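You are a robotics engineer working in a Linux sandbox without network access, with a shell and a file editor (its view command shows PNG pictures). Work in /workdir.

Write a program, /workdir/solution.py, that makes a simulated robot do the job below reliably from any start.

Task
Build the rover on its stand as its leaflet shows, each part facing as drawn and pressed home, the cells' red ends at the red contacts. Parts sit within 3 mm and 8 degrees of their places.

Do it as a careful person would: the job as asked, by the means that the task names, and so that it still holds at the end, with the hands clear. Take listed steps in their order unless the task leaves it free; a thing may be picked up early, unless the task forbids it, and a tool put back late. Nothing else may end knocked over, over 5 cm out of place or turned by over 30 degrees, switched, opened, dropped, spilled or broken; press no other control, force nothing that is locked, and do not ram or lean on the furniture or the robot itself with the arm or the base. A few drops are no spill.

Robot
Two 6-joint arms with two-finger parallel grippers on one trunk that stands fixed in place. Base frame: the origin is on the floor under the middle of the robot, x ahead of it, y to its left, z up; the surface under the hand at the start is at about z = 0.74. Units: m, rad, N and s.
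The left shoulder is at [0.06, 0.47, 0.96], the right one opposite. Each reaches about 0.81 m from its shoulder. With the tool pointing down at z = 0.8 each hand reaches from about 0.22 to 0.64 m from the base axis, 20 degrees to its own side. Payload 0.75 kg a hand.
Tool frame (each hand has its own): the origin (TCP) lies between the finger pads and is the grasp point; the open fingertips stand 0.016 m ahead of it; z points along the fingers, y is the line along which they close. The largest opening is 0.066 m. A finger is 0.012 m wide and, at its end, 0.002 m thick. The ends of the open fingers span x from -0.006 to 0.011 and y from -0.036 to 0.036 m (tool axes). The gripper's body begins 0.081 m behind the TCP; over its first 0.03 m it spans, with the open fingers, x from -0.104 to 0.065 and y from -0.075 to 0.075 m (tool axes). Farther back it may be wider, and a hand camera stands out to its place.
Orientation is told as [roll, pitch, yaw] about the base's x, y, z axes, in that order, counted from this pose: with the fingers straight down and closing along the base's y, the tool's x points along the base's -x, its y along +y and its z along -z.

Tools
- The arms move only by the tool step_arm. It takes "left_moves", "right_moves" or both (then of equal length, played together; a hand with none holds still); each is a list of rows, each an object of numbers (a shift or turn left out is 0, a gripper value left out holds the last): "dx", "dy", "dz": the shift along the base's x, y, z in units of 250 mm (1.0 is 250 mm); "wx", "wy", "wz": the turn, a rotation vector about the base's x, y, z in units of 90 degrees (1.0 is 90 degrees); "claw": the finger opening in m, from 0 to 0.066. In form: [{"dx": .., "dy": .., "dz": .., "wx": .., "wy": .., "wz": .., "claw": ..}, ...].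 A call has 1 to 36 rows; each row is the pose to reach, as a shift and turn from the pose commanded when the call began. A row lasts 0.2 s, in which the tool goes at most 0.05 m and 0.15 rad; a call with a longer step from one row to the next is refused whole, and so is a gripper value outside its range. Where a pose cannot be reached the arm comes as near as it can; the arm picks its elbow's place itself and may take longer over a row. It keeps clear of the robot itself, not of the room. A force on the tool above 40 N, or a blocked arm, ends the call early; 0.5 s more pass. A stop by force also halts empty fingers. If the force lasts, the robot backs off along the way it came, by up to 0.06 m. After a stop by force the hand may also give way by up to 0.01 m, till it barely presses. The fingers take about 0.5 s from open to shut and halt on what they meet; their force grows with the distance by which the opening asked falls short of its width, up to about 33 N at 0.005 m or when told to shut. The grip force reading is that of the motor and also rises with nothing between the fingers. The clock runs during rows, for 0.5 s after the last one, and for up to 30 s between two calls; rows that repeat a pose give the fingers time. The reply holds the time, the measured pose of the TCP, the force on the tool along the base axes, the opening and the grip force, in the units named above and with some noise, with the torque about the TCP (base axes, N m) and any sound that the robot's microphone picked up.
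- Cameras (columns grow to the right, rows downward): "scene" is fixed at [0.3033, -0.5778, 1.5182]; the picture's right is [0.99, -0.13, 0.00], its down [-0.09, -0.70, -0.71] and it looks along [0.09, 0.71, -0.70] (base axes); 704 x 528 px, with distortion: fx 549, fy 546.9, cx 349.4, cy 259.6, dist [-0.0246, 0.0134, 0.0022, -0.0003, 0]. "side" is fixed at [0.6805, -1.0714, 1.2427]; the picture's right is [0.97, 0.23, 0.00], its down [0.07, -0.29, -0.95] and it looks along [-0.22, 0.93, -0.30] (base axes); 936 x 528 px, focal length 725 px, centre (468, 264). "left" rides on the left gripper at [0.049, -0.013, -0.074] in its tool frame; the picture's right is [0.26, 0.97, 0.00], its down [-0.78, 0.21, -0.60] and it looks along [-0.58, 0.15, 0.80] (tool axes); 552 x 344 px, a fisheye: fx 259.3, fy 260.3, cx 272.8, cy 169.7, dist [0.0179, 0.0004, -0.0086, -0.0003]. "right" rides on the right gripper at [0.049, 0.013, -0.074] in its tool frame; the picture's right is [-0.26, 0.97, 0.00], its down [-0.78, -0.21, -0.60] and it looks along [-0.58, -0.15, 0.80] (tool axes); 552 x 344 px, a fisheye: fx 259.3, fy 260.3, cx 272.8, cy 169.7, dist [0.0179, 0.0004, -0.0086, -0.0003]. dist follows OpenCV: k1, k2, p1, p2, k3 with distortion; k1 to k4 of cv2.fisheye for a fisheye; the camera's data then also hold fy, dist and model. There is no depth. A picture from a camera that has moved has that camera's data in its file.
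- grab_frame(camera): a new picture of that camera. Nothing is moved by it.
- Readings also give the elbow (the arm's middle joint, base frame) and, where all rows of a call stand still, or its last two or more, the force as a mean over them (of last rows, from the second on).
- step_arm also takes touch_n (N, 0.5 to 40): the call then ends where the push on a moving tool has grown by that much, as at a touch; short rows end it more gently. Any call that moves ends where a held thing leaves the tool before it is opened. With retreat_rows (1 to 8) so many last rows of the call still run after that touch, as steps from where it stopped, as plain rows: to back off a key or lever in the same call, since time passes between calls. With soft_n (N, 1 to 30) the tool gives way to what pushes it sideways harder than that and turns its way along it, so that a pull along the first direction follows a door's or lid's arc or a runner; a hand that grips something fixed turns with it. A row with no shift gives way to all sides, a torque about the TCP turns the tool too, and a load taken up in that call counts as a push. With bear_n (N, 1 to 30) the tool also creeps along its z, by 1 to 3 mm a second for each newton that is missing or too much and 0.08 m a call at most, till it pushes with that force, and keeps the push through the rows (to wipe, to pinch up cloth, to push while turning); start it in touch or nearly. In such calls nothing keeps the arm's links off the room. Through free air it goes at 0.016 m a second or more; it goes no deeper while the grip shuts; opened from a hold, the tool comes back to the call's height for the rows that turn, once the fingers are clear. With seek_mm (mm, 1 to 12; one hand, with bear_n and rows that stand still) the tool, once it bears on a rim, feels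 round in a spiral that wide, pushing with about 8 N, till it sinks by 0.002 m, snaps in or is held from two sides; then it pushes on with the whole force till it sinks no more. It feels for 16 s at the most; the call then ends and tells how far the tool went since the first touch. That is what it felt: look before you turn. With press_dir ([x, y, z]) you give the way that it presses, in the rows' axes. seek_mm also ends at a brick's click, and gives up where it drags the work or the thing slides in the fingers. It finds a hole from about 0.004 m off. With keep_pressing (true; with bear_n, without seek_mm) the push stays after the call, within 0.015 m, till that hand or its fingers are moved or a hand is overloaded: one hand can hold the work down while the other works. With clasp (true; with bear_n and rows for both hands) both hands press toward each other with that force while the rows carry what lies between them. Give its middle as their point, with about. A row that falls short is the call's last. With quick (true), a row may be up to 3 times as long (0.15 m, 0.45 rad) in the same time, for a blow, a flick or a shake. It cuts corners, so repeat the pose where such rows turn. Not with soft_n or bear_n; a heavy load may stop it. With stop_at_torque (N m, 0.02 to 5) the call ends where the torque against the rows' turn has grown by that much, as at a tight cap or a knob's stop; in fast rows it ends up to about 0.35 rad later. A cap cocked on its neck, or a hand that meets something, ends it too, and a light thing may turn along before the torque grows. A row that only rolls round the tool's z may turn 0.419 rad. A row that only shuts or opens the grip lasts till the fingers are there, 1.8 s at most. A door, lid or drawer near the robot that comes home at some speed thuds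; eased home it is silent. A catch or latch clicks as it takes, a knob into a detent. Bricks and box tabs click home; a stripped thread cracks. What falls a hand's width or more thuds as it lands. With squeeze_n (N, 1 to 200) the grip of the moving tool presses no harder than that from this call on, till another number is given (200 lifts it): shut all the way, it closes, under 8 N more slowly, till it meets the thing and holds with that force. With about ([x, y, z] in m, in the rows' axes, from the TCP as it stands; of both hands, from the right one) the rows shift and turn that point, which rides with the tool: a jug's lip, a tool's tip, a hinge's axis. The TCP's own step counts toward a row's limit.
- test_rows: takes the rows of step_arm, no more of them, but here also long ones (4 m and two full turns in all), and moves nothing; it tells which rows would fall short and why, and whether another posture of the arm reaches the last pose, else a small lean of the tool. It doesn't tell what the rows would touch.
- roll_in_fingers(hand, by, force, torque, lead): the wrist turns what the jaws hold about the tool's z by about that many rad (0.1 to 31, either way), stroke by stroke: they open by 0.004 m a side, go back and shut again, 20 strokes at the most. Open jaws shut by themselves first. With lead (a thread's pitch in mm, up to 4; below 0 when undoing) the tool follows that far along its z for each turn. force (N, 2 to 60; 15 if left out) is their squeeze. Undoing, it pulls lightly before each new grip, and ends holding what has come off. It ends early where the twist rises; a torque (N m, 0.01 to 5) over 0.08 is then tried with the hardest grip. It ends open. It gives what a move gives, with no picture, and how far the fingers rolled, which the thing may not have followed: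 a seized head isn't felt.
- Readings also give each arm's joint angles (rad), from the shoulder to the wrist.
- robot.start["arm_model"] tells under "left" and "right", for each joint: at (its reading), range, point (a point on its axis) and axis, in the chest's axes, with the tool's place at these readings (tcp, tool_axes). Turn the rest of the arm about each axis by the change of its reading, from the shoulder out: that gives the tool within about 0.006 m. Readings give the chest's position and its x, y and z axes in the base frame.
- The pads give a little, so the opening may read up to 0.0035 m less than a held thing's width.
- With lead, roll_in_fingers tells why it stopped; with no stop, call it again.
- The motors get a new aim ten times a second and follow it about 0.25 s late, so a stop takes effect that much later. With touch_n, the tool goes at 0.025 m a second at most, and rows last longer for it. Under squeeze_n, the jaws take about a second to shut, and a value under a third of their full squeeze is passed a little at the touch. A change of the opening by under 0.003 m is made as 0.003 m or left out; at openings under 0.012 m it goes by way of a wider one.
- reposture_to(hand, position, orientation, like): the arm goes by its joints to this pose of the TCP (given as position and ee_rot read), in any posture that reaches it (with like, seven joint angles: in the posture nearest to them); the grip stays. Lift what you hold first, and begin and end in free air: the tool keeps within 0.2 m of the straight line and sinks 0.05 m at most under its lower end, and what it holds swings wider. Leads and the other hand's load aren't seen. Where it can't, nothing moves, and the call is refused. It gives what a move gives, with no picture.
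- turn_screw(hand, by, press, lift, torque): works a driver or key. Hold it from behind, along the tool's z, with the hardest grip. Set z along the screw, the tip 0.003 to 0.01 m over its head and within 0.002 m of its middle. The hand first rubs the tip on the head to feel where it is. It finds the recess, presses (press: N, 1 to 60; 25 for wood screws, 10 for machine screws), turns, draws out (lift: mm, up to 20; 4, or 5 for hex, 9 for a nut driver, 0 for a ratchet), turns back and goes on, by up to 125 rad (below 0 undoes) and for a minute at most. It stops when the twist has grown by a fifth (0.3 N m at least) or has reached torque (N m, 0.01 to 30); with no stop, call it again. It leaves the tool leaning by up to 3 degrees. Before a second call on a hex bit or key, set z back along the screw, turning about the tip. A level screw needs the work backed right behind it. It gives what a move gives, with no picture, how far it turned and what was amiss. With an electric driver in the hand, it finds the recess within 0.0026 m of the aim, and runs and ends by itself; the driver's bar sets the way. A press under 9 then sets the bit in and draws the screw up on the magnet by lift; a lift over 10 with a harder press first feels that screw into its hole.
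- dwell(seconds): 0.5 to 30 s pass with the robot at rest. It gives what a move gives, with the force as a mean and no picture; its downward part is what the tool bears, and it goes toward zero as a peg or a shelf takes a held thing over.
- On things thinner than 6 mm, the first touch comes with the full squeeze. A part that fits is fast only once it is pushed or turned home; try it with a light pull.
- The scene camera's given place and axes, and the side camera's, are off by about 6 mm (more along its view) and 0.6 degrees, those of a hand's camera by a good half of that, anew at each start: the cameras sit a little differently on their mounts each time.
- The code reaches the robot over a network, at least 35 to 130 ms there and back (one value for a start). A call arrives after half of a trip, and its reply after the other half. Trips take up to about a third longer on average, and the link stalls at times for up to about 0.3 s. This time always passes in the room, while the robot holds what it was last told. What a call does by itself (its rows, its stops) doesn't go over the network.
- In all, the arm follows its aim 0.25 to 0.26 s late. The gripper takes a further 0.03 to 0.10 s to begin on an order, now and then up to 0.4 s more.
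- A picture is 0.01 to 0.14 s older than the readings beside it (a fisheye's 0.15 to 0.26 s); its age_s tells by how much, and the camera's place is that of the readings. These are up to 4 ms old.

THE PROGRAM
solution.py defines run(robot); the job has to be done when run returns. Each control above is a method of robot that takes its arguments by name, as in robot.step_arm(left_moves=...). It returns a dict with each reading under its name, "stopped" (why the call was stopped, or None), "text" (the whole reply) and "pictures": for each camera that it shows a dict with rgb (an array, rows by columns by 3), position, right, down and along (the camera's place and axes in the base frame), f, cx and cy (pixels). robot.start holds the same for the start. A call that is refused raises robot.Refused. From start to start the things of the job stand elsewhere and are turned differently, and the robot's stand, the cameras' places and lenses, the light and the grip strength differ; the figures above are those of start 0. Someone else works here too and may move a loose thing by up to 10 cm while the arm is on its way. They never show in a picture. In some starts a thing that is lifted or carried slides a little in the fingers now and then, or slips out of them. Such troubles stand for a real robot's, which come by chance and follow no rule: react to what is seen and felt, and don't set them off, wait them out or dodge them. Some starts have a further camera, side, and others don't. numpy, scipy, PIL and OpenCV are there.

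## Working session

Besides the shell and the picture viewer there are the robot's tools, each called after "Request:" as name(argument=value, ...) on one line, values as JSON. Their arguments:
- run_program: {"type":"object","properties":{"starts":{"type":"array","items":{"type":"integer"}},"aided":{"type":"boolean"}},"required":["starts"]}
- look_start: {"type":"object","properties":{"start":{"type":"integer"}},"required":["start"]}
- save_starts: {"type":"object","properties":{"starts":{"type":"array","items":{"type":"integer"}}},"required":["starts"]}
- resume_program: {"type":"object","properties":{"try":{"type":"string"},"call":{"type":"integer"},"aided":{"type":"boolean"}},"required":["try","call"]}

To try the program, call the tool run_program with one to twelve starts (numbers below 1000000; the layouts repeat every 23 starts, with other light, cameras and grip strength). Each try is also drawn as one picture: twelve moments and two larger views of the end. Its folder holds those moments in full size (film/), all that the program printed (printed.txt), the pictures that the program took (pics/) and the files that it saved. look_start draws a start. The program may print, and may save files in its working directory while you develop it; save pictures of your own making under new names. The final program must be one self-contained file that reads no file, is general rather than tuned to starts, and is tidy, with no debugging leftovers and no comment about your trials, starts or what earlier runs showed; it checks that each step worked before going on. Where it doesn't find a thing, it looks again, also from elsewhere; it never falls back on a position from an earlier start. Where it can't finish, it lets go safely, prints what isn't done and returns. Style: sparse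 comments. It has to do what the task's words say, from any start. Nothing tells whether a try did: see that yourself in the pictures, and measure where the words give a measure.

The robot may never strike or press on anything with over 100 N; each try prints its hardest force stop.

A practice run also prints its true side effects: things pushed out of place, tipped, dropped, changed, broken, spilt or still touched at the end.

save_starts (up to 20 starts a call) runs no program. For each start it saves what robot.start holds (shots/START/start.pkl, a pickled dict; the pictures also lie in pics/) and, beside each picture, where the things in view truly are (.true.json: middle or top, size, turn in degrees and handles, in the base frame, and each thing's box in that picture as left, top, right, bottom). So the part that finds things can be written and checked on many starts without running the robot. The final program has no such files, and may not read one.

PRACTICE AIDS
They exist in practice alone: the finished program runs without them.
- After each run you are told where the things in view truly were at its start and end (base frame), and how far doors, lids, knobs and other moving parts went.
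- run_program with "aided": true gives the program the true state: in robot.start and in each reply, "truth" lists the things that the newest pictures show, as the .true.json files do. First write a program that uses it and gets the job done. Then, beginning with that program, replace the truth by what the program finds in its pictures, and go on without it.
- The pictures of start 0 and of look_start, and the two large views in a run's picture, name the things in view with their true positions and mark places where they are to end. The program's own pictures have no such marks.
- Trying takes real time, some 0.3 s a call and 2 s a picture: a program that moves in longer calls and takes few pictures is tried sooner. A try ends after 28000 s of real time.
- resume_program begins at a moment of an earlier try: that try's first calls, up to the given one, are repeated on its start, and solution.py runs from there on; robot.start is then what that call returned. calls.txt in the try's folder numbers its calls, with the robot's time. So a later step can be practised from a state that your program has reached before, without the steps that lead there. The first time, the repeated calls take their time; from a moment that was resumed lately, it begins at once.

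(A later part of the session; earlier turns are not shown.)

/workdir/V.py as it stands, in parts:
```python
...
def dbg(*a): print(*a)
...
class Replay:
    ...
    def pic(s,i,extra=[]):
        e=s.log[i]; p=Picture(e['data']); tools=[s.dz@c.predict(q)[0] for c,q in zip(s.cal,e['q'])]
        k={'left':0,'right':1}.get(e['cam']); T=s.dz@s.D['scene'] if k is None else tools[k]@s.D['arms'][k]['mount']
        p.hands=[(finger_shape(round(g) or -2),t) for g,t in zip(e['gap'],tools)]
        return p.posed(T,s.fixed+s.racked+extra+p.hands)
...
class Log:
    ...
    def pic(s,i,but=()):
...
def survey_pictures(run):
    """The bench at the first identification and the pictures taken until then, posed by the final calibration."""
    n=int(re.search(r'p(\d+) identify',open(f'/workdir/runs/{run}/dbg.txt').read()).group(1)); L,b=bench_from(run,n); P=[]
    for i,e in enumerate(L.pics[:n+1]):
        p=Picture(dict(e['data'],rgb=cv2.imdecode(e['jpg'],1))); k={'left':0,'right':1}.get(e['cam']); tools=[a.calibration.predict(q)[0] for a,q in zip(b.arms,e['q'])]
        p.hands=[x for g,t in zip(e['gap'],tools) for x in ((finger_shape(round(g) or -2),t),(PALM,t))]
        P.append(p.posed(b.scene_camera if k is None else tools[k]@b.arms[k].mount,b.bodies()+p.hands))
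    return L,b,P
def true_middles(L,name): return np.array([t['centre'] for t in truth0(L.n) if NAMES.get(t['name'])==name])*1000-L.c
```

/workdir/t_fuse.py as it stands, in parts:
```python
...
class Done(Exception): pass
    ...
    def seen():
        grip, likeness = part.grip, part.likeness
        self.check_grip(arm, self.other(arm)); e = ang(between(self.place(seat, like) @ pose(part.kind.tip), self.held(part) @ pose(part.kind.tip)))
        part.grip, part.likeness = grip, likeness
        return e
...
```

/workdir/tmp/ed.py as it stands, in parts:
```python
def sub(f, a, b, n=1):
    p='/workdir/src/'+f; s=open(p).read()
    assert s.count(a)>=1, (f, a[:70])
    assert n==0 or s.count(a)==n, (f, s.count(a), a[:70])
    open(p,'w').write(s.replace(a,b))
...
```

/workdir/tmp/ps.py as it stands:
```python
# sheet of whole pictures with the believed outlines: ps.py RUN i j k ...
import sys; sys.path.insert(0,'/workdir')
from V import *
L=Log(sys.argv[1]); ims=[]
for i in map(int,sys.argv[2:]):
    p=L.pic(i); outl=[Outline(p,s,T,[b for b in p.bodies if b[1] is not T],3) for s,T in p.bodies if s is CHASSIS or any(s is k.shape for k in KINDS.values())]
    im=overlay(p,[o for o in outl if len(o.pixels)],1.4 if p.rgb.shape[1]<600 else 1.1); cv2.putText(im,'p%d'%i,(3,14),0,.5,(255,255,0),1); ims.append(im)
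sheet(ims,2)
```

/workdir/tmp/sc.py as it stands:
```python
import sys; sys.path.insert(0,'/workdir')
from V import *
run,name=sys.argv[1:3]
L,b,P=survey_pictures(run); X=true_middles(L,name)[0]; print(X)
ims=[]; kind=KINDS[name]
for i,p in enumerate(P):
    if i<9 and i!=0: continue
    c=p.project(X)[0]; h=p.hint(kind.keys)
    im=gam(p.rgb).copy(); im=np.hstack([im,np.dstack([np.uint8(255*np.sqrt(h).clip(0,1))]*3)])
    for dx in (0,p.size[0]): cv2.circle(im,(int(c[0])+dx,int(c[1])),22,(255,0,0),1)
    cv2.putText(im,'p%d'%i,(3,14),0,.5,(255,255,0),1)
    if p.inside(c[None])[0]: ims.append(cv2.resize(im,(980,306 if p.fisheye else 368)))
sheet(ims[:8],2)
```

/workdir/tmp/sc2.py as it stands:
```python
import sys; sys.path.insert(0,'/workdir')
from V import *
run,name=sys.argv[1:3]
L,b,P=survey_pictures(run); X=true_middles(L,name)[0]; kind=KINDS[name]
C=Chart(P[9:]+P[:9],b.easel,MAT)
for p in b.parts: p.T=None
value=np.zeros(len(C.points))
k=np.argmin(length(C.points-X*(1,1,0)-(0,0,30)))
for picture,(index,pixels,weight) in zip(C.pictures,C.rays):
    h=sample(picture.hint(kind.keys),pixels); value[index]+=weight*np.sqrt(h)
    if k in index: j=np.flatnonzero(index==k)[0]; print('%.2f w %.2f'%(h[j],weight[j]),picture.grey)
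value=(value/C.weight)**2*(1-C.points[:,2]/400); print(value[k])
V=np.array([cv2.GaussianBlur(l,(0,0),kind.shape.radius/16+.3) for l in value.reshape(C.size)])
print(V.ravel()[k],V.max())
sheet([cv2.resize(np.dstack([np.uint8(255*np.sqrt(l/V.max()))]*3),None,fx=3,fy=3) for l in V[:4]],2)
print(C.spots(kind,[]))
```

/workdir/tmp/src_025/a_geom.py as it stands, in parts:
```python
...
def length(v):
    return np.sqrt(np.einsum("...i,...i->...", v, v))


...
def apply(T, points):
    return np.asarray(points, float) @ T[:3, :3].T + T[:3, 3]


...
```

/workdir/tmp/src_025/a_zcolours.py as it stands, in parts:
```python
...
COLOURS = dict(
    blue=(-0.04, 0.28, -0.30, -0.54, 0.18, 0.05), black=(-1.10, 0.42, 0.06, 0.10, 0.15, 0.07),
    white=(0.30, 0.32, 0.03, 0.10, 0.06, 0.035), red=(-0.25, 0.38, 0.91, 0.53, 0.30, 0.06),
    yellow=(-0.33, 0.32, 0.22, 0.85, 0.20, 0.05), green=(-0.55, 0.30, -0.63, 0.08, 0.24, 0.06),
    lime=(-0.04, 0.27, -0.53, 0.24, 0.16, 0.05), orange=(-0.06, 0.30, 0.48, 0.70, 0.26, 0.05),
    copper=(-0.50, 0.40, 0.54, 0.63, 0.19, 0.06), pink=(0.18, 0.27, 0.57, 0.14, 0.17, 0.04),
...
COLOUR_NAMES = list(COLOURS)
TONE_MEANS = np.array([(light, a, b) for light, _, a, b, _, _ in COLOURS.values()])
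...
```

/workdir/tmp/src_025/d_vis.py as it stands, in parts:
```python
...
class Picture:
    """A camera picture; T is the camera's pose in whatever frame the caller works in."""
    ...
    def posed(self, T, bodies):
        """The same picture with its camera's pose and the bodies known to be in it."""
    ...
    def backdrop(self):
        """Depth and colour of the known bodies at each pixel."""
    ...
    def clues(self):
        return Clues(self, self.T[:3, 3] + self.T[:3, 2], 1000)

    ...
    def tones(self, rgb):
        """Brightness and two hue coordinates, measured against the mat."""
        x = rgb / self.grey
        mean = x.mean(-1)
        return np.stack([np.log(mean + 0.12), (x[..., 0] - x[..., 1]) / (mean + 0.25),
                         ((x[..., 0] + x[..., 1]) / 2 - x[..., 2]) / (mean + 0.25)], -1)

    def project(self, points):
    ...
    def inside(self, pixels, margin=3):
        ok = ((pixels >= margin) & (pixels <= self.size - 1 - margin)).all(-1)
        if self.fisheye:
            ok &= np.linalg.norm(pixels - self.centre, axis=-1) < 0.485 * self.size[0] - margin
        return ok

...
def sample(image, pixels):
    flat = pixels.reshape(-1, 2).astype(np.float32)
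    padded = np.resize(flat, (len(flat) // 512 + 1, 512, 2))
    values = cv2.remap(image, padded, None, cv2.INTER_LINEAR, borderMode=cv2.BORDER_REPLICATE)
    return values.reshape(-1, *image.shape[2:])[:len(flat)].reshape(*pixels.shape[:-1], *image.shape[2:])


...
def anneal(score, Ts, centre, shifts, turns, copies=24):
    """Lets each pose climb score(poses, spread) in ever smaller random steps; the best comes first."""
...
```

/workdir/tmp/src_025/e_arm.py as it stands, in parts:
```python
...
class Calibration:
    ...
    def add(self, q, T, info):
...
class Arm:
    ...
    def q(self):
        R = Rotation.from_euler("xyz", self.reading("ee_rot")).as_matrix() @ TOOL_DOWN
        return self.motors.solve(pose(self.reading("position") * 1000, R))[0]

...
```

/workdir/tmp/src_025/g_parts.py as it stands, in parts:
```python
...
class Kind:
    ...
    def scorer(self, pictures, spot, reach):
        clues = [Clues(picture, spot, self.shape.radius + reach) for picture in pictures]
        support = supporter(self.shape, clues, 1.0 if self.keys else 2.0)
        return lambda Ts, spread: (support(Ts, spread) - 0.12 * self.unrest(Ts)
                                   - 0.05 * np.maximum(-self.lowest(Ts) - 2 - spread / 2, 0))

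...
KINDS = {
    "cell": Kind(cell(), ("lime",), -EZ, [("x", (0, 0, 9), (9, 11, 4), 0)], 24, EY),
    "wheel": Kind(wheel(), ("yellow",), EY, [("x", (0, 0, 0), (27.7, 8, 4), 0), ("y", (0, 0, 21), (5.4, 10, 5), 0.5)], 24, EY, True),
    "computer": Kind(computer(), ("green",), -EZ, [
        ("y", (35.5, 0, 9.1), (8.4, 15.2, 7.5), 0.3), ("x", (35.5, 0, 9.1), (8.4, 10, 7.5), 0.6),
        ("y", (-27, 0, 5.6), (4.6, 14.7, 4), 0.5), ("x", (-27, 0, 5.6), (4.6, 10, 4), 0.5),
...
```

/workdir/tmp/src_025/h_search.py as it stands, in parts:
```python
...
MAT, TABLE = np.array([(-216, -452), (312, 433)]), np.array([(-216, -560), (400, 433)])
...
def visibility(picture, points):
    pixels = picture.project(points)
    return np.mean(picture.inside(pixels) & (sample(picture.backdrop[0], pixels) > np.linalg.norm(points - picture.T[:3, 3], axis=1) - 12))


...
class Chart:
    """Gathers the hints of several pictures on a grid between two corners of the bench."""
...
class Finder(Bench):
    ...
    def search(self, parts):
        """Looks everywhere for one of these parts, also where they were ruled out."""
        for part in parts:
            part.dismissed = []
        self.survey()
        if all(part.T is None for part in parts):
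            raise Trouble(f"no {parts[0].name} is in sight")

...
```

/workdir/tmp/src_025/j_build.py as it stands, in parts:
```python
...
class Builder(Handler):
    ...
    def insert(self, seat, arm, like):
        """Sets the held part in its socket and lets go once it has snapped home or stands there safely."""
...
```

```bash
cd /workdir; sed -n 1,90p V.py | cut -c1-200 | grep -v "^$" | head -90
```

```text
import pickle,json,time,sys,glob,os,re
for _f in sorted(glob.glob('/workdir/src/*.py')): exec(compile(open(_f).read(),_f,'exec'))
def dbg(*a): print(*a)
def dbg_match(*a): pass
dbg_step=dbg_sight=dbg_match
np.set_printoptions(precision=2,suppress=True,linewidth=170)
def start(s): return pickle.load(open(f'/workdir/shots/{s}/start.pkl','rb'))
def gam(rgb,g=.65): return (255*(rgb/255.)**g).astype(np.uint8)
def overlay(p,outlines,sc=3,box=None,g=.65):
    im=cv2.resize(gam(p.rgb,g),None,fx=sc,fy=sc,interpolation=cv2.INTER_CUBIC)
    for o in outlines:
        w=getattr(o,'weights',np.ones(len(o.pixels)))
        for (u,v),a in zip(o.pixels,w): cv2.circle(im,(int(((u+.5)*sc-.5)*16),int(((v+.5)*sc-.5)*16)),13,(0,255,0) if a>.4 else (255,0,255),-1,cv2.LINE_AA,4)
    if box is not None: im=im[max(0,int(box[1]*sc)):int(box[3]*sc),max(0,int(box[0]*sc)):int(box[2]*sc)]
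    return im
def around(p,shape,T,size=300,outl=None,pad=1.15,text='',draw=True):
    X=apply(T,shape.middle); c=p.project(X)[0]; r=pad*shape.radius*p.focal[0]/np.linalg.norm(X-p.T[:3,3])+4; k=size/(2*r)
    M=np.array([[k,0,size/2-k*c[0]],[0,k,size/2-k*c[1]]]); im=cv2.warpAffine(gam(p.rgb),M,(size,size),flags=cv2.INTER_CUBIC)
    if draw:
        o=outl or Outline(p,shape,T,[b for b in p.bodies if b[0] is not shape or apart(b[1],T)[0]>8],max(1.5,5/k)); w=getattr(o,'weights',np.ones(len(o.pixels)))
        for uv,a in zip(o.pixels@M[:,:2].T+M[:,2],w): cv2.circle(im,tuple((uv*16).astype(int)),13,(0,255,0) if a>.4 else (255,0,255),-1,cv2.LINE_AA,4)
    if text: cv2.putText(im,text,(3,14),0,.45,(0,0,0),3); cv2.putText(im,text,(3,14),0,.45,(255,255,0),1)
    return im
def sheet(ims,nc,out='/workdir/tmp/a.png'):
    H=max(i.shape[0] for i in ims); W=max(i.shape[1] for i in ims)
    ims=[np.pad(i,((0,H-i.shape[0]),(0,W-i.shape[1]),(0,0))) for i in ims]
    while len(ims)%nc: ims.append(ims[0]*0)
    cv2.imwrite(out,np.vstack([np.hstack(ims[i:i+nc]) for i in range(0,len(ims),nc)])[...,::-1])
def truth0(s):
    T={}
    for f in glob.glob(f'/workdir/shots/{s%23}/pics/000_*.true.json'):
        for t in json.load(open(f))['things']: T[(t['name'],tuple(t['centre']))]=t
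    return list(T.values())
def centre(s):
    w=min([t['centre'] for t in truth0(s) if t['name']=='rover wheel'],key=lambda c:c[1])
    return np.array([w[0]*1000-93,w[1]*1000-172,740])
def ang(step): return np.array(step)*[1,1,1,57.3,57.3,57.3]
class Replay:
    def __init__(s,run):
        D=s.D=pickle.load(open(f'/workdir/runs/{run}/log.pkl','rb')); s.dz=pose((0,0,-2.4*run.startswith('010'))); s.log=D['log']; s.n=int(run.split('start')[1]); s.c=centre(s.n); s.cal=[]
        for k,a in enumerate(D['arms']):
            c=Calibration(Chain(2*k-1,a['shoulder'],a['heading'])); S=a['sightings']; c.add(*S[0]); c.sightings=list(S[:-1]); c.add(*S[-1]); c.add(*c.sightings.pop()); s.cal.append(c)
        T=D['easel']; s.fixed=STATION+[(LEAFLET,T),(LEAFLET_FOOT,T@inv(LEAFLET_LEAN))]
        s.racked=[(CELL,pose((-115.7+40*k,159.8,4))) for k in range(2)]+[(WHEEL,pose((92.2,171+46*k,31))) for k in range(4)]
    def pic(s,i,extra=[]):
        e=s.log[i]; p=Picture(e['data']); tools=[s.dz@c.predict(q)[0] for c,q in zip(s.cal,e['q'])]
        k={'left':0,'right':1}.get(e['cam']); T=s.dz@s.D['scene'] if k is None else tools[k]@s.D['arms'][k]['mount']
        p.hands=[(finger_shape(round(g) or -2),t) for g,t in zip(e['gap'],tools)]
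        return p.posed(T,s.fixed+s.racked+extra+p.hands)
CELL,WHEEL=Shape(cell()),Shape(wheel())
NAMES={'rover computer':'computer','rover heat sink':'heat sink','motor board':'motor board','rover fuse':'fuse','rover lamp':'lamp','laser scanner':'scanner','camera mast':'mast','range sensor':'rang
def groups(R):
    G={}
    for i,e in enumerate(R.log):
        if isinstance(e['tag'],tuple) and e['tag'][0] in NAMES: G.setdefault((NAMES[e['tag'][0]],tuple(e['tag'][1])),[]).append(i)
    return G
class FakeRobot:
    def __init__(s,n): s.start=start(n)
def offline(run, cls=None):
    """A bench with a replay's calibration and parts found from its pictures."""
    R=Replay(run); R.racked=[]
    b=(cls or Finder)(FakeRobot(R.n),[Part(x.name) for x in SEATS]); b.easel=R.fixed[3:]; b.margin=20
    for a,c,d in zip(b.arms,R.cal,R.D['arms']):
        a.chain=c.chain; a.calibration=c; a.mount=d['mount']
        T=a.motors.forward(a.home); b.link.reply[a.name+'_position']=T[:3,3]/1000; b.link.reply[a.name+'_ee_rot']=Rotation.from_matrix(T[:3,:3]@TOOL_DOWN).as_euler('xyz')
    f=f'/workdir/tmp/found_{run}.pkl'
    if not os.path.exists(f):
        C=Chart([R.pic(i) for i in range(17)])
        for p in b.lost(): b.identify(p,C)
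        pickle.dump([p.T for p in b.parts],open(f,'wb'))
    for p,T in zip(b.parts,pickle.load(open(f,'rb'))):
        p.T=T.copy()
        if p.name not in RACKED: p.T[2,3]-=min(p.kind.lowest(p.T),0) if p.kind.lowest(p.T)<0 else p.kind.lowest(p.T)*(p.kind.lowest(p.T)<3)
    return b
class Log:
    def __init__(s,run):
        D=s.D=pickle.load(open(f'/workdir/runs/{run}/log.pkl','rb')); s.n=int(run.split('start')[1]); s.c=centre(s.n); s.calls,s.pics,s.matches=D['calls'],D['pics'],D['matches']
    def pic(s,i,but=()):
        e=s.pics[i]; p=Picture(dict(e['data'],rgb=cv2.imdecode(e['jpg'],1))); k={'left':0,'right':1}.get(e['cam'])
        p.hands=[(finger_shape(round(g) or -2),t) for g,t in zip(e['gap'],e['tool'])]
        bodies=[(CHASSIS,e.get('rover',pose()))]+STATION[1:]+list(zip((LEAFLET,LEAFLET_FOOT),e['easel']))+p.hands
        for n,T,h,grip,seated in e['parts']:
            if n in but and not seated: continue
            if h: bodies.append((KINDS[n].shape,e['tool'][h=='right']@grip))
            elif T is not None: bodies.append((KINDS[n].shape,T))
        return p.posed(e['scene'] if k is None else e['tool'][k]@e['mount'][k],bodies)
def motors(side): return Chain(side,(60,-470*side,960))
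def reply_pose(r,h): return pose(np.array(r[h+'_position'])*1000,Rotation.from_euler('xyz',r[h+'_ee_rot']).as_matrix()@TOOL_DOWN)
ROW=np.array([250,250,250,np.pi/2,np.pi/2,np.pi/2])
def row_step(w): return np.array([w.get(a,0) for a in ('dx','dy','dz','wx','wy','wz')])*ROW
```

```bash
cd /workdir; cat > tmp/ev.py <<'E'
# rank of the true scanner / mast among the chart's spots, for hint variants
import sys; sys.path.insert(0,'/workdir')
from V import *
runs=sorted(r for r in os.listdir('/workdir/runs') if r[:3] in ('018','019','022','025'))[int(sys.argv[1])::2]
def chartvals(C,hintf,kind,taken):
    value=np.zeros(len(C.points))
    for picture,(index,pixels,weight) in zip(C.pictures,C.rays):
        hint=hintf(picture)
        for shape,T in taken:
            corners=picture.project(apply(T,shape.vertices))
            if picture.inside(corners).any() and np.ptp(corners,axis=0).max()<400:
                o=cv2.convexHull(corners.round().astype(np.int32)); cv2.polylines(cv2.fillConvexPoly(hint,o,0),[o],True,0,7)
        value[index]+=weight*np.sqrt(sample(hint,pixels))
    value=(value/C.weight)**2*(1-C.points[:,2]/400)
    return np.ravel([cv2.GaussianBlur(l,(0,0),kind.shape.radius/16+.3) for l in value.reshape(C.size)])
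def rank(C,value,kind,X):
    value=value.copy(); top=value.max()
    for k in range(15):
        p=C.points[value.argmax()]
        if length((p-X)[:2])<0.5*kind.shape.radius+10: return '%2d %.2f'%(k,value.max()/top)
        value[length(C.points[:,:2]-p[:2])<min(kind.shape.radius+8,38)]=0
    return '-- ----'
for run in runs:
    try: L,b,P=survey_pictures(run)
    except Exception as e: print(run,'skip'); continue
    n=len(P)-1; later=next(e for e in L.pics[n+1:] if sum(T is not None for _,T,*_ in e['parts'])>=14)
    C=Chart(P,b.easel,MAT); out={}
    for name in ('scanner','mast'):
        kind=KINDS[name]; X=true_middles(L,name)
        if not len(X): continue
        taken=[(KINDS[m].shape,T) for m,T,*_ in later['parts'] if T is not None and m not in (name,'mast')]
        V={k:chartvals(C,f,kind,taken) for k,f in dict(white=lambda p:p.hint(('white',)),black=lambda p:p.hint(('black',)),edges=lambda p:p.hint(()),
            alledges=lambda p:cv2.GaussianBlur((length(cv2.GaussianBlur(p.clues.edges,(0,0),1.5))-.15).clip(0)*(cv2.erode(np.uint8(~np.isin(p.backdrop[1],(-1,COLOUR_NAMES.index("paper")))),np.ones((7,7)))>0),(0,0),3)).items() if name=='scanner' or k in('edges','black')}
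        out[name]=(X[0],V)
        if name=='scanner': V['wb']=np.sqrt(V['white']*V['black']); V['be']=np.sqrt(V['alledges']*V['black'])
        print(run.ljust(12),name.ljust(8),X[0][:2].round(),' | '.join(k+' '+rank(C,v,kind,X[0]) for k,v in V.items()),flush=True)
    pickle.dump((C.points.astype(np.float32),C.size,{k:(X,{a:v.astype(np.float16) for a,v in V.items()}) for k,(X,V) in out.items()}),open(f'/workdir/tmp/ev_{run}.pkl','wb'))
E
export OMP_NUM_THREADS=1; (timeout 560 python tmp/ev.py 0 > tmp/ev0.txt 2>&1 &) ; timeout 560 python tmp/ev.py 1 > tmp/ev1.txt 2>&1; sleep 15; cat tmp/ev0.txt tmp/ev1.txt | sort | grep -v " mast "; cat tmp/ev0.txt tmp/ev1.txt | sort | grep " mast " | grep -v "edges  0"
```

```text
018_start1   scanner  [-90. -96.] white  0 1.00 | black -- ---- | edges  2 0.74 | alledges  4 0.76 | wb  6 0.53 | be 12 0.30
018_start12  scanner  [-150. -272.] white  0 1.00 | black -- ---- | edges  1 0.92 | alledges  1 0.93 | wb  5 0.72 | be 12 0.42
018_start13  scanner  [-131. -338.] white  0 1.00 | black 13 0.11 | edges  1 0.99 | alledges  0 1.00 | wb  4 0.68 | be  8 0.52
018_start17  scanner  [  82. -168.] white  6 0.92 | black  7 0.33 | edges  2 0.93 | alledges  2 0.92 | wb  2 0.84 | be  1 0.75
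018_start2   scanner  [-169. -213.] white  0 1.00 | black 10 0.27 | edges  0 1.00 | alledges  0 1.00 | wb  0 1.00 | be  4 0.62
018_start22  scanner  [-80. -93.] white  0 1.00 | black -- ---- | edges -- ---- | alledges -- ---- | wb 10 0.31 | be -- ----
018_start3   scanner  [ -7. 125.] white  0 1.00 | black 12 0.10 | edges  0 1.00 | alledges  1 0.93 | wb  4 0.80 | be  7 0.40
018_start9   scanner  [ -76. -117.] white  0 1.00 | black -- ---- | edges  0 1.00 | alledges  1 0.96 | wb  3 0.80 | be  8 0.53
019_start15  scanner  [104. 102.] white  0 1.00 | black -- ---- | edges  1 0.83 | alledges  1 0.83 | wb  2 0.93 | be -- ----
019_start16  scanner  [ 229. -297.] white  0 1.00 | black 12 0.24 | edges  0 1.00 | alledges  0 1.00 | wb  6 0.79 | be  7 0.66
019_start18  scanner  [ 37. -97.] white  0 1.00 | black -- ---- | edges  1 0.86 | alledges  4 0.78 | wb  4 0.67 | be 10 0.40
019_start21  scanner  [  65. -207.] white  0 1.00 | black  8 0.24 | edges 11 0.56 | alledges -- ---- | wb  1 1.00 | be  4 0.78
019_start25  scanner  [-169. -213.] white  0 1.00 | black -- ---- | edges  1 0.93 | alledges  2 0.87 | wb  1 0.92 | be 11 0.53
019_start32  scanner  [ -76. -117.] white  0 1.00 | black -- ---- | edges  0 1.00 | alledges  1 0.96 | wb  4 0.48 | be  9 0.33
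019_start35  scanner  [-150. -272.] white  0 1.00 | black 12 0.30 | edges  2 0.83 | alledges  3 0.86 | wb  0 1.00 | be 11 0.62
019_start36  scanner  [-131. -338.] white  0 1.00 | black 12 0.29 | edges  1 0.94 | alledges  0 1.00 | wb  0 1.00 | be  3 0.80
022_start46  scanner  [-174.   34.] white  0 1.00 | black -- ---- | edges  0 1.00 | alledges  0 1.00 | wb  0 1.00 | be 14 0.44
022_start50  scanner  [-116. -109.] white  0 1.00 | black 10 0.14 | edges  0 1.00 | alledges  0 1.00 | wb  1 0.91 | be  6 0.59
022_start52  scanner  [  69. -112.] white  0 1.00 | black 13 0.19 | edges  0 1.00 | alledges  1 1.00 | wb  4 0.79 | be  7 0.58
022_start56  scanner  [ 174. -206.] white  0 1.00 | black 13 0.09 | edges  1 0.91 | alledges  5 0.91 | wb  3 0.73 | be  9 0.39
022_start65  scanner  [-152.  -95.] white  0 1.00 | black -- ---- | edges  2 0.84 | alledges  7 0.60 | wb  4 0.75 | be -- ----
022_start46  mast     [ -23. -253.] black -- ---- | edges  2 0.89
022_start56  mast     [ 215. -399.] black  5 0.32 | edges  4 0.55bash: 12402 Killed                     timeout 560 python tmp/ev.py 1 > tmp/ev1.txt 2>&1
```

```bash
cd /workdir; export OMP_NUM_THREADS=1; python - <<'E'
import re
s=open('tmp/ev.py').read()
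s=s.replace("runs=sorted(r for r in os.listdir('/workdir/runs') if r[:3] in ('018','019','022','025'))[int(sys.argv[1])::2]","runs=sys.argv[1:]\nold=Picture.tones\ndef new(self,rgb):\n    t=old(self,rgb); w=np.clip((rgb.min(-1,keepdims=True)-225)/25,0,1)*np.float32([0,1,1])\n    return t+w*(TONE_MEANS[COLOUR_NAMES.index('white')].astype(np.float32)-t)\ndef sat(p):\n    Picture.tones=new; q=p.posed(p.T,p.bodies); h=q.hint(('white',)); Picture.tones=old; return h")
s=s.replace("black=lambda p:p.hint(('black',)),","sat=sat,").replace("V['wb']=np.sqrt(V['white']*V['black']); V['be']=np.sqrt(V['alledges']*V['black'])","V['we']=np.sqrt(V['white']*V['alledges']); V['se']=np.sqrt(V['alledges']*V['sat'])")
open('tmp/ev.py','w').write(s)
E
ls runs | grep -E "^025|^022|018_start17|018_start22|019_start21" | timeout 570 xargs -P2 -n1 python tmp/ev.py 2>&1 | sort > tmp/ev2.txt; grep -v " mast " tmp/ev2.txt; grep " mast " tmp/ev2.txt | grep -v "edges  0"
```

```text
018_start17  scanner  [  82. -168.] white  6 0.92 | sat  0 1.00 | edges  2 0.93 | alledges  2 0.92 | we  4 0.78 | se  2 0.93
018_start22  scanner  [-80. -93.] white  0 1.00 | sat  0 1.00 | edges -- ---- | alledges -- ---- | we  5 0.81 | se  0 1.00
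019_start21  scanner  [  65. -207.] white  0 1.00 | sat  0 1.00 | edges 11 0.56 | alledges -- ---- | we  0 1.00 | se  0 1.00
022_start46  scanner  [-174.   34.] white  0 1.00 | sat  0 1.00 | edges  0 1.00 | alledges  0 1.00 | we  0 1.00 | se  0 1.00
022_start50  scanner  [-116. -109.] white  0 1.00 | sat  0 1.00 | edges  0 1.00 | alledges  0 1.00 | we  0 1.00 | se  0 1.00
022_start52  scanner  [  69. -112.] white  0 1.00 | sat  0 1.00 | edges  0 1.00 | alledges  1 1.00 | we  0 1.00 | se  0 1.00
022_start54  scanner  [ -53. -142.] white  0 1.00 | sat  0 1.00 | edges  0 1.00 | alledges  0 1.00 | we  0 1.00 | se  0 1.00
022_start56  scanner  [ 174. -206.] white  0 1.00 | sat  0 1.00 | edges  1 0.91 | alledges  5 0.91 | we  0 1.00 | se  0 1.00
022_start60  scanner  [-121. -304.] white  0 1.00 | sat  0 1.00 | edges  0 1.00 | alledges  0 1.00 | we  0 1.00 | se  0 1.00
022_start65  scanner  [-152.  -95.] white  0 1.00 | sat  0 1.00 | edges  2 0.84 | alledges  7 0.60 | we  0 1.00 | se  0 1.00
022_start66  scanner  [-160.   78.] white  0 1.00 | sat  0 1.00 | edges  2 0.69 | alledges  4 0.76 | we  0 1.00 | se  0 1.00
025_start70  scanner  [-90. -96.] white 10 0.48 | sat  0 1.00 | edges  2 0.71 | alledges  4 0.72 | we  6 0.75 | se  0 1.00
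025_start71  scanner  [-169. -213.] white  0 1.00 | sat  0 1.00 | edges  0 1.00 | alledges  1 1.00 | we  0 1.00 | se  0 1.00
025_start72  scanner  [ -7. 125.] white  0 1.00 | sat  0 1.00 | edges  1 0.90 | alledges  3 0.86 | we  0 1.00 | se  0 1.00
025_start74  scanner  [ 157. -123.] white  0 1.00 | sat  0 1.00 | edges  2 0.79 | alledges  4 0.80 | we  0 1.00 | se  0 1.00
025_start78  scanner  [ -76. -117.] white  0 1.00 | sat  0 1.00 | edges  0 1.00 | alledges  0 1.00 | we  0 1.00 | se  0 1.00
025_start81  scanner  [-150. -272.] white  0 1.00 | sat  0 1.00 | edges  2 0.78 | alledges  5 0.81 | we  0 1.00 | se  0 1.00
025_start82  scanner  [-131. -338.] white  0 1.00 | sat  0 1.00 | edges  0 1.00 | alledges  3 0.82 | we  0 1.00 | se  0 1.00
025_start91  scanner  [-80. -93.] white -- ---- | sat -- ---- | edges  4 0.75 | alledges  6 0.77 | we  6 0.69 | se  6 0.73
022_start46  mast     [ -23. -253.] edges  2 0.89
022_start54  mast     [-69. -76.] edges  1 0.98
022_start56  mast     [ 215. -399.] edges  4 0.55
```

```bash
cd /workdir; cp -r src tmp/src_before26; cat tmp/ed.py; cd tmp; python - <<'E'
from ed import *
sub('d_vis.py','''        """Brightness and two hue coordinates, measured against the mat."""
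        x = rgb / self.grey
        mean = x.mean(-1)
        return np.stack([np.log(mean + 0.12), (x[..., 0] - x[..., 1]) / (mean + 0.25),
                         ((x[..., 0] + x[..., 1]) / 2 - x[..., 2]) / (mean + 0.25)], -1)
''','''        """Brightness and two hue coordinates, measured against the mat; what is overexposed counts as white."""
        x = rgb / self.grey
        mean, glare = x.mean(-1, keepdims=True), np.clip((rgb.min(-1, keepdims=True) - 225) / 25, 0, 1)
        hue = x @ np.float32([(1, 0.5), (-1, 0.5), (0, -1)]) / (mean + 0.25)
        return np.concatenate([np.log(mean + 0.12), hue + glare * (np.float32(COLOURS["white"][2:4]) - hue)], -1)
''')
E
cd ..; python tmp/sc.py 025_start91 scanner; python tmp/sc2.py 025_start91 scanner | tail -20; python tmp/sc.py 025_start91 scanner
```

```text
def sub(f, a, b, n=1):
    p='/workdir/src/'+f; s=open(p).read()
    assert s.count(a)>=1, (f, a[:70])
    assert n==0 or s.count(a)==n, (f, s.count(a), a[:70])
    open(p,'w').write(s.replace(a,b))
def cut(f, start, end, new):
    """Replaces from the line holding start up to (not including) end."""
    p='/workdir/src/'+f; s=open(p).read(); i=s.index(start); j=len(s) if end is None else s.index(end,i+1)
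    open(p,'w').write(s[:i]+new+s[j:])
[-80. -93.  18.]
0.01 w 0.96 [163.21 159.1  152.91]
0.00 w 0.98 [201.52 188.55 178.11]
0.15 w 0.74 [155.74 147.93 138.77]
0.15 w 0.74 [157.12 149.27 139.87]
0.00 w 0.84 [180.09 174.75 167.26]
0.48 w 0.83 [169.36 165.11 159.76]
0.36 w 1.00 [152.24 148.51 142.48]
0.06 w 1.00 [176.47 165.86 156.44]
0.00 w 1.00 [211.69 198.38 186.36]
0.00 w 0.94 [175.27 164.58 154.68]
0.00 w 0.98 [188.86 177.23 165.75]
0.03805123764676701
0.04001624009409376 0.44615848369260747
[array([ 148., -404.,    5.]), array([-144.,  308.,   15.]), array([ 308., -424.,    5.]), array([ -24., -400.,    5.]), array([ 184., -408.,   15.]), array([ 216., -428.,    5.])]
[-80. -93.  18.]
```

View /workdir/tmp/a.png

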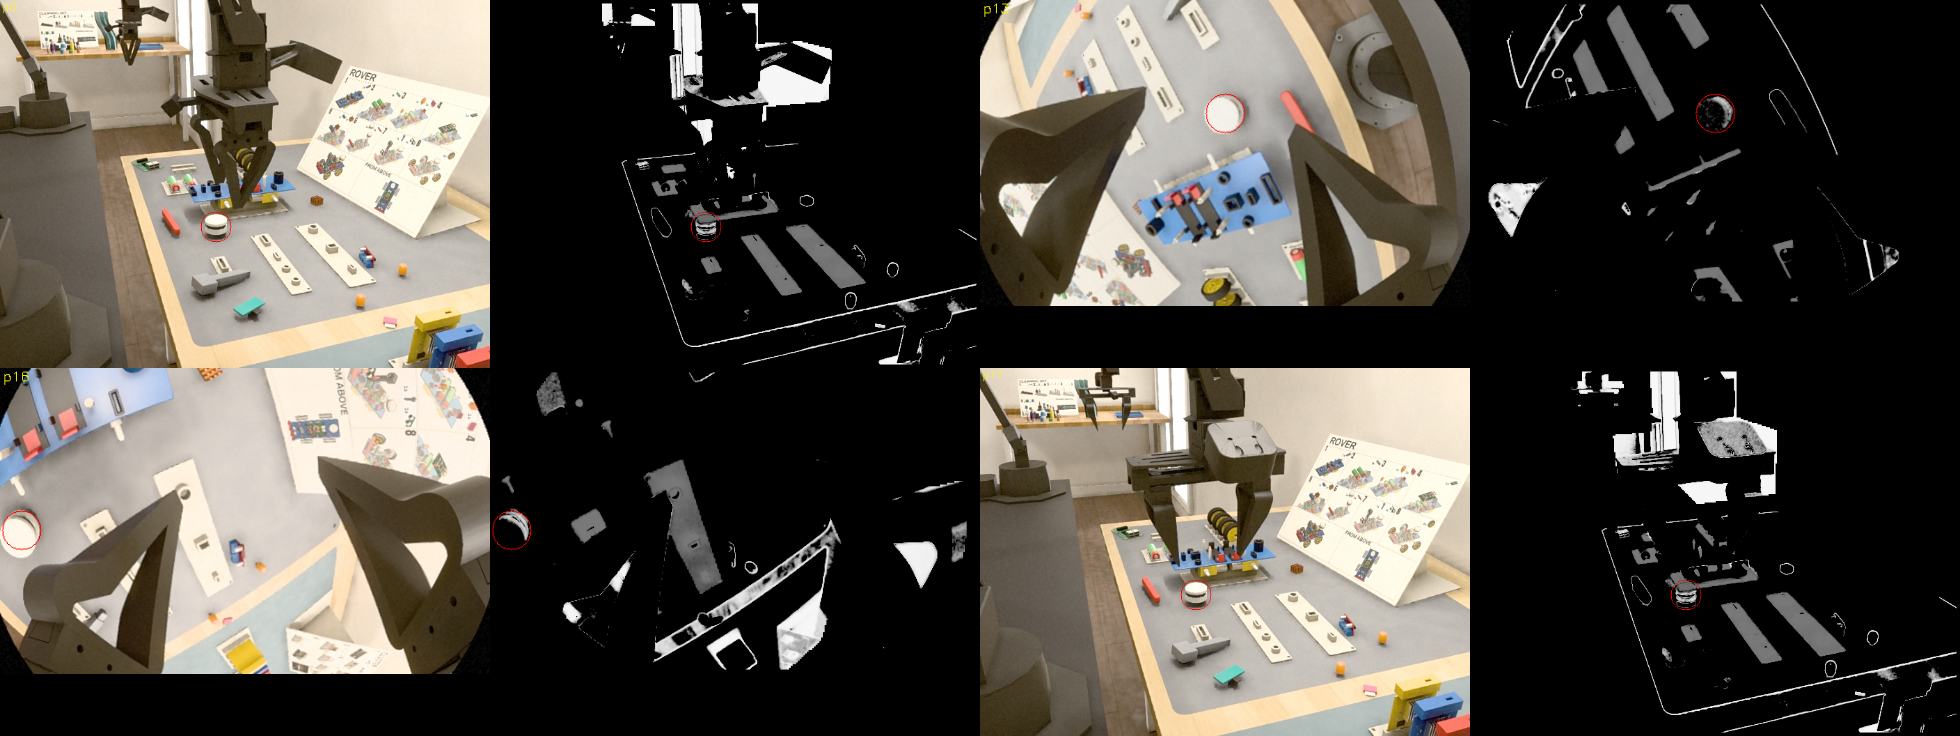

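```bash
cd /workdir; cat > tmp/w1.py <<'E'
import sys; sys.path.insert(0,'/workdir')
from V import *
for run in sys.argv[1:]:
    L,b,P=survey_pictures(run); X=true_middles(L,'scanner')[0]*(1,1,0)+(0,0,36)
    for i,p in enumerate(P):
        c=p.project(X)
        if p.inside(c)[0] and visibility(p,X[None])>0:
            v=sample(p.smooth,c)[0]; print(run,i,v.round(),p.grey.round(),p.tones(v[None])[0])
E
python tmp/w1.py 025_start91 025_start70 018_start22
```

```text
025_start91 0 [253. 253. 234.] [157. 149. 140.] [ 0.58 -0.02  0.03]
025_start91 1 [239. 234. 224.] [180. 175. 167.] [ 0.38 -0.01 -0.  ]
025_start91 3 [251. 245. 232.] [169. 165. 160.] [0.47 0.01 0.04]
025_start91 5 [240. 223. 205.] [176. 166. 156.] [0.38 0.01 0.03]
025_start91 6 [254. 250. 234.] [212. 198. 186.] [ 0.31 -0.01  0.02]
025_start91 7 [249. 235. 219.] [175. 165. 155.] [ 0.43 -0.    0.01]
025_start91 8 [251. 234. 214.] [189. 177. 166.] [0.36 0.01 0.02]
025_start91 13 [239. 234. 222.] [163. 159. 153.] [ 0.46 -0.    0.01]
025_start91 16 [255. 244. 223.] [202. 189. 178.] [ 0.33 -0.02  0.02]
025_start91 17 [255. 255. 235.] [156. 148. 139.] [ 0.59 -0.02  0.04]
025_start70 0 [252. 249. 239.] [153. 152. 151.] [0.55 0.02 0.07]
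025_start70 2 [255. 249. 236.] [160. 154. 152.] [0.54 0.   0.06]
025_start70 3 [235. 224. 213.] [152. 145. 143.] [0.5  0.   0.03]
025_start70 4 [254. 253. 241.] [137. 132. 131.] [0.69 0.01 0.07]
025_start70 5 [254. 254. 254.] [189. 185. 180.] [0.4  0.03 0.1 ]
025_start70 6 [254. 253. 240.] [183. 178. 174.] [0.42 0.01 0.07]
025_start70 7 [255. 255. 255.] [175. 171. 166.] [0.48 0.03 0.1 ]
025_start70 8 [255. 252. 238.] [179. 175. 170.] [0.43 0.01 0.06]
025_start70 9 [255. 245. 234.] [149. 144. 141.] [0.59 0.01 0.05]
025_start70 11 [255. 255. 242.] [151. 146. 145.] [0.6  0.01 0.08]
025_start70 13 [255. 245. 235.] [164. 157. 155.] [0.51 0.01 0.05]
025_start70 16 [255. 251. 233.] [187. 184. 180.] [0.38 0.01 0.06]
025_start70 17 [253. 249. 239.] [152. 150. 150.] [0.57 0.02 0.07]
018_start22 2 [227. 225. 221.] [152. 153. 157.] [0.46 0.02 0.05]
018_start22 3 [250. 249. 243.] [159. 161. 166.] [0.5  0.03 0.09]
018_start22 4 [248. 247. 242.] [154. 155. 159.] [0.53 0.02 0.08]
018_start22 5 [255. 255. 255.] [185. 185. 189.] [0.4  0.03 0.1 ]
018_start22 6 [255. 255. 255.] [188. 189. 193.] [0.38 0.03 0.1 ]
018_start22 7 [255. 254. 247.] [167. 167. 171.] [0.48 0.03 0.09]
018_start22 8 [254. 254. 252.] [182. 182. 186.] [0.41 0.03 0.1 ]
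018_start22 9 [234. 232. 227.] [150. 151. 155.] [0.49 0.02 0.05]
018_start22 11 [255. 255. 254.] [173. 174. 179.] [0.45 0.03 0.1 ]
018_start22 13 [236. 235. 231.] [162. 163. 168.] [0.43 0.02 0.06]
018_start22 16 [255. 255. 251.] [196. 196. 201.] [0.34 0.03 0.1 ]
```

```bash
cd /workdir; cat > tmp/w2.py <<'E'
# examine scores at the found poses under variants of tones
import sys,collections; sys.path.insert(0,'/workdir')
from V import *
W=np.float32(COLOURS["white"][2:4])
def base(self,rgb):
    x=rgb/self.grey; mean=x.mean(-1,keepdims=True); return np.log(mean+.12), x@np.float32([(1,.5),(-1,.5),(0,-1)])/(mean+.25)
def v0(self,rgb): return np.concatenate(base(self,rgb),-1)
def v1(self,rgb):
    l,h=base(self,rgb); g=np.clip((rgb.min(-1,keepdims=True)-225)/25,0,1); return np.concatenate([l,h+g*(W-h)],-1)
def v2(self,rgb):
    l,h=base(self,rgb); g=np.clip(np.minimum((rgb.mean(-1,keepdims=True)-205)/25,(l-.2)/.1),0,1)*np.exp(-(h*h).sum(-1,keepdims=True)/.02); return np.concatenate([l,h+g*(W-h)],-1)
for run in sys.argv[1:]:
    L=Log(run); T=[re.sub(' +',' ',l).strip() for l in open(f'/workdir/runs/{run}/dbg.txt')]; seen=set()
    for i,l in enumerate(T):
        m=re.search(r'p(\d+) examine (\D*) \[ ?(\S+)',l)
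        if not m or m[2] in seen and m[2]!='scanner' or ' examine ' in T[i+1] or '!!' in T[i+1]: continue
        n,name=int(m[1]),m[2]; seen.add(name)
        if n+1>=len(L.pics): continue
        c=[(k,A) for k,((a,A,h,g,s),(_,B,*_)) in enumerate(zip(L.pics[n+1]['parts'],L.pics[n]['parts'])) if a==name and A is not None and B is not None and not h and not np.allclose(A,B)]
        if not c: continue
        A=c[0][1]; kind=KINDS[name]; out=[]
        for v in (v0,v1,v2):
            Picture.tones=v; views=[L.pic(j,[name]) for j in (n-1,n)]; spot=apply(A,kind.shape.middle)
            sc=kind.scorer(views,spot,20); out.append(anneal(sc,A[None],kind.shape.middle,[1,.7,.5],[2,1.5,1],36)[1][0])
        print(run,name.replace(' ','_'),m[3],*['%.2f'%x for x in out],*spot[:2].round(),flush=True)
E
export OMP_NUM_THREADS=1; ls runs | grep -E "^025|^022|018_start17|018_start22|019_start21" | timeout 570 xargs -P2 -n1 python tmp/w2.py > tmp/w2.txt 2>&1; python - <<'E'
import collections,numpy as np
S=collections.defaultdict(list)
for l in open('/workdir/tmp/w2.txt'):
    x=l.split()
    try: S[x[1]].append([float(v) for v in x[3:6]])
    except: print(l)
for k,v in S.items():
    v=np.array(v); print(k,len(v),'mean',v.mean(0).round(2),'min',v.min(0),'worst change',(v-v[:,:1]).min(0).round(2))
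E
grep scanner tmp/w2.txt | sort
```

```text
cell 19 mean [1.47 1.48 1.46] min [1.34 1.33 1.3 ] worst change [ 0.   -0.04 -0.06]
fuse 19 mean [1.79 1.79 1.81] min [1.32 1.34 1.28] worst change [ 0.   -0.1  -0.04]
lamp 19 mean [0.98 0.98 0.98] min [0.88 0.88 0.89] worst change [ 0.   -0.03 -0.02]
computer 19 mean [1.97 1.98 1.99] min [1.39 1.36 1.4 ] worst change [ 0.   -0.04 -0.06]
heat_sink 19 mean [2.07 2.07 2.07] min [1.66 1.6  1.69] worst change [ 0.   -0.15 -0.13]
bumper 19 mean [1.64 1.63 1.64] min [1.19 1.15 1.17] worst change [ 0.   -0.05 -0.03]
motor_board 19 mean [1.2  1.21 1.22] min [0.97 0.99 1.02] worst change [ 0.   -0.14 -0.16]
scanner 44 mean [0.61 0.64 0.67] min [-0.26 -0.28 -0.25] worst change [ 0.   -0.05 -0.03]
range_sensor 19 mean [1.35 1.35 1.36] min [0.61 0.59 0.62] worst change [ 0.   -0.02 -0.03]
mast 19 mean [0.94 0.94 0.93] min [0.24 0.27 0.24] worst change [ 0.   -0.05 -0.09]
wheel 19 mean [1.27 1.26 1.28] min [0.98 0.92 0.97] worst change [ 0.   -0.06 -0.02]
018_start17 scanner 0.6 0.60 0.70 0.71 81.0 -169.0
018_start22 scanner 1.1 1.06 1.32 1.36 -81.0 -94.0
019_start21 scanner 1. 1.00 1.10 1.11 64.0 -207.0
022_start46 scanner 1.1 1.16 1.33 1.32 -174.0 33.0
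022_start50 scanner 1.2 1.17 1.28 1.32 -117.0 -110.0
022_start52 scanner 1.2 1.16 1.20 1.22 67.0 -113.0
022_start54 scanner 1.1 1.10 1.09 1.10 -54.0 -143.0
022_start56 scanner 1.1 1.05 1.24 1.32 173.0 -205.0
022_start60 scanner 1. 1.01 0.99 1.25 -122.0 -304.0
022_start65 scanner 1.3 1.34 1.35 1.34 -152.0 -95.0
022_start66 scanner 1.4 1.43 1.43 1.46 -159.0 77.0
025_start70 scanner 0.1 -0.26 -0.28 -0.25 -110.0 -523.0
025_start70 scanner 0.2 0.01 0.01 0.01 68.0 -509.0
025_start70 scanner 0.2 0.01 0.02 0.01 60.0 -519.0
025_start70 scanner 0.2 0.09 0.10 0.10 -109.0 -583.0
025_start70 scanner 0.3 0.01 -0.02 -0.02 -115.0 -520.0
025_start70 scanner 0.3 0.44 0.39 0.42 59.0 -517.0
025_start70 scanner 0.6 0.61 0.61 0.68 -112.0 -547.0
025_start70 scanner 0.9 0.95 1.13 1.27 -60.0 -107.0
025_start71 scanner 1.4 1.34 1.40 1.42 -168.0 -214.0
025_start72 scanner 1.2 1.28 1.30 1.34 -7.0 123.0
025_start74 scanner 1.2 1.22 1.27 1.28 155.0 -124.0
025_start78 scanner 1.2 1.14 1.19 1.22 -77.0 -118.0
025_start81 scanner 1. 1.00 1.03 1.27 -151.0 -273.0
025_start82 scanner 0.9 0.94 0.93 0.92 -169.0 -277.0
025_start91 scanner -0.1 -0.05 -0.08 -0.05 199.0 -409.0
025_start91 scanner -0.1 -0.24 -0.23 -0.22 144.0 -410.0
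025_start91 scanner -0.2 0.00 0.01 0.00 -114.0 -542.0
025_start91 scanner 0.1 -0.00 -0.00 -0.00 -109.0 -523.0
025_start91 scanner 0.2 -0.00 -0.00 -0.00 -113.0 -555.0
025_start91 scanner 0.2 -0.17 -0.17 -0.13 145.0 -429.0
025_start91 scanner 0.2 0.08 0.08 0.09 -110.0 -567.0
025_start91 scanner 0.2 0.15 0.26 0.24 -110.0 -528.0
025_start91 scanner 0.3 -0.00 -0.00 -0.00 97.0 -519.0
025_start91 scanner 0.3 0.18 0.17 0.17 49.0 -530.0
025_start91 scanner 0.4 0.61 0.59 0.61 -115.0 -539.0
025_start91 scanner 0.5 0.57 0.65 0.58 67.0 -532.0
025_start91 scanner 0.5 0.79 0.77 0.80 -114.0 -573.0
025_start91 scanner 0.6 0.47 0.43 0.45 73.0 -534.0
025_start91 scanner 0.6 0.78 0.78 0.79 -116.0 -573.0
025_start91 scanner 0.6 0.84 0.84 0.84 -113.0 -578.0
025_start91 scanner 0.7 0.47 0.48 0.49 71.0 -534.0
025_start91 scanner 0.8 0.75 0.74 0.75 87.0 -545.0
025_start91 scanner 0.8 0.76 0.77 0.75 79.0 -535.0
```

```bash
cd /workdir; sed -E 's/np\.float64\(([0-9.]{1,4})[0-9e-]*\)/\1/g; s/ +/ /g' runs/025_start78/dbg.txt | awk '$1>1540 && $1<1930' | grep -E "mast" | cut -c1-150 | head -50; python tmp/ps.py 025_start78 263 264 265 271 272 275
```

```text
1577 c937 p247 grip mast 0.74 gap 14.8 [ 0.3 0.1 -1.5 0.5 2.2 0.4] 
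1716 c1033 p264 examine mast [0.6 0.5 0.5] [0.42] (2.98, 0.13)
1716 c1033 p264 lies mast 302.5 124.6 0
1716 c1033 p264 pick mast left cost 1.9 (0, 0) 16.0 [ 0. -0.7 -0.7] [ 0. 0. 43.] sunk -2.8 
1737 c1046 p265 !! the fingers can't get round the mast
1743 c1050 p267 examine mast [0.6 0.5 0.4] [0.49] (3.24, 0.09)
1743 c1050 p267 lies mast 302.7 127.0 0
1743 c1050 p267 pick mast left cost 2.6 (0, 0) 16.0 [ 0. -0.9 -0.5] [ 0. 0. 43.] sunk -4.4 
1758 c1059 p268 !! the fingers can't get round the mast
1764 c1063 p270 examine mast [0.6 0.6 0.5] [0.57] (3.44, 0.02)
1768 c1065 p271 examine mast [0.7 0.5 0.4] [0.42] (3.01, 0.05)
1768 c1065 p271 lies mast 302.8 127.7 0
1768 c1065 p271 pick mast left cost 6.1 (0, 0) 16.0 [ 0. -0.9 -0.5] [ 0. 2.1 56.7] sunk -3.0 
1788 c1077 p272 !! the fingers can't get round the mast
1793 c1081 p274 examine mast [0.7 0.5 0.5] [0.48] (2.80, 0.05)
1793 c1081 p274 lies mast 303.0 127.2 0
1793 c1081 p274 pick mast left cost 6.7 (0, 0) 22.0 [ 0. -0.9 -0.5] [-2. 8. 98.6] sunk -3.0 
1815 c1093 p275 closed mast [-0.1 0.5] gap 17.1 of 22.0 33.0
1818 c1095 p275 !! the mast isn't between the fingers
1823 c1099 p277 examine mast [0.5 0.5 0.4] [0.45] (6.55, 0.07)
1830 c1102 p278 examine mast [0.5 0.5 0.5] [0.46] (6.11, 0.06)
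1830 c1102 p278 lies mast 308.1 125.9 0
1830 c1102 p278 pick mast left cost 7.1 (0, 0) 22.0 [ 0. -0.9 -0.5] [-2. 8. 98.6] sunk -3.6 
1849 c1113 p279 closed mast [ 0.3 -0.3] gap 16.9 of 22.0 32.9
1852 c1115 p279 !! the mast isn't between the fingers
1858 c1119 p281 examine mast [0.7 0.6 0.6] [0.60] (6.59, 0.04)
1858 c1119 p281 lies mast 313.0 124.3 0
1858 c1119 p281 pick mast left cost 7.2 (0, 0) 16.0 [ 0. -0.9 -0.5] [ 0. 0. 43.] sunk -3.8 
1874 c1126 p282 !! the fingers can't get round the mast
1880 c1130 p284 examine mast [0.7 0.5 0.5] [0.52] (2.68, 0.01)
1880 c1130 p284 lies mast 313.1 123.2 0
1880 c1130 p284 pick mast left cost 7.4 (0, 0) 34.0 [-1. 0. 0.3] [-2. 0. 93.] sunk -2.9 
1898 c1140 p285 closed mast [-1.8 -4. ] gap 32.9 of 34.0 32.8
1900 c1142 p286 grip mast 0.84 gap 32.9 [ 2.4 0.7 0.6 1.9 -0.9 0. ] 
1900 c1142 p286 next mast left [('finish', inf), ('hand_over', 8.2)]
1908 c1145 p287 grip mast 1.05 gap 32.9 [-1.3 -1.1 -3.1 -0.8 2.9 -0.8] 
1927 c1157 p288 closed mast [1.3 0.4] gap 12.9 of 13.2 33.0
```

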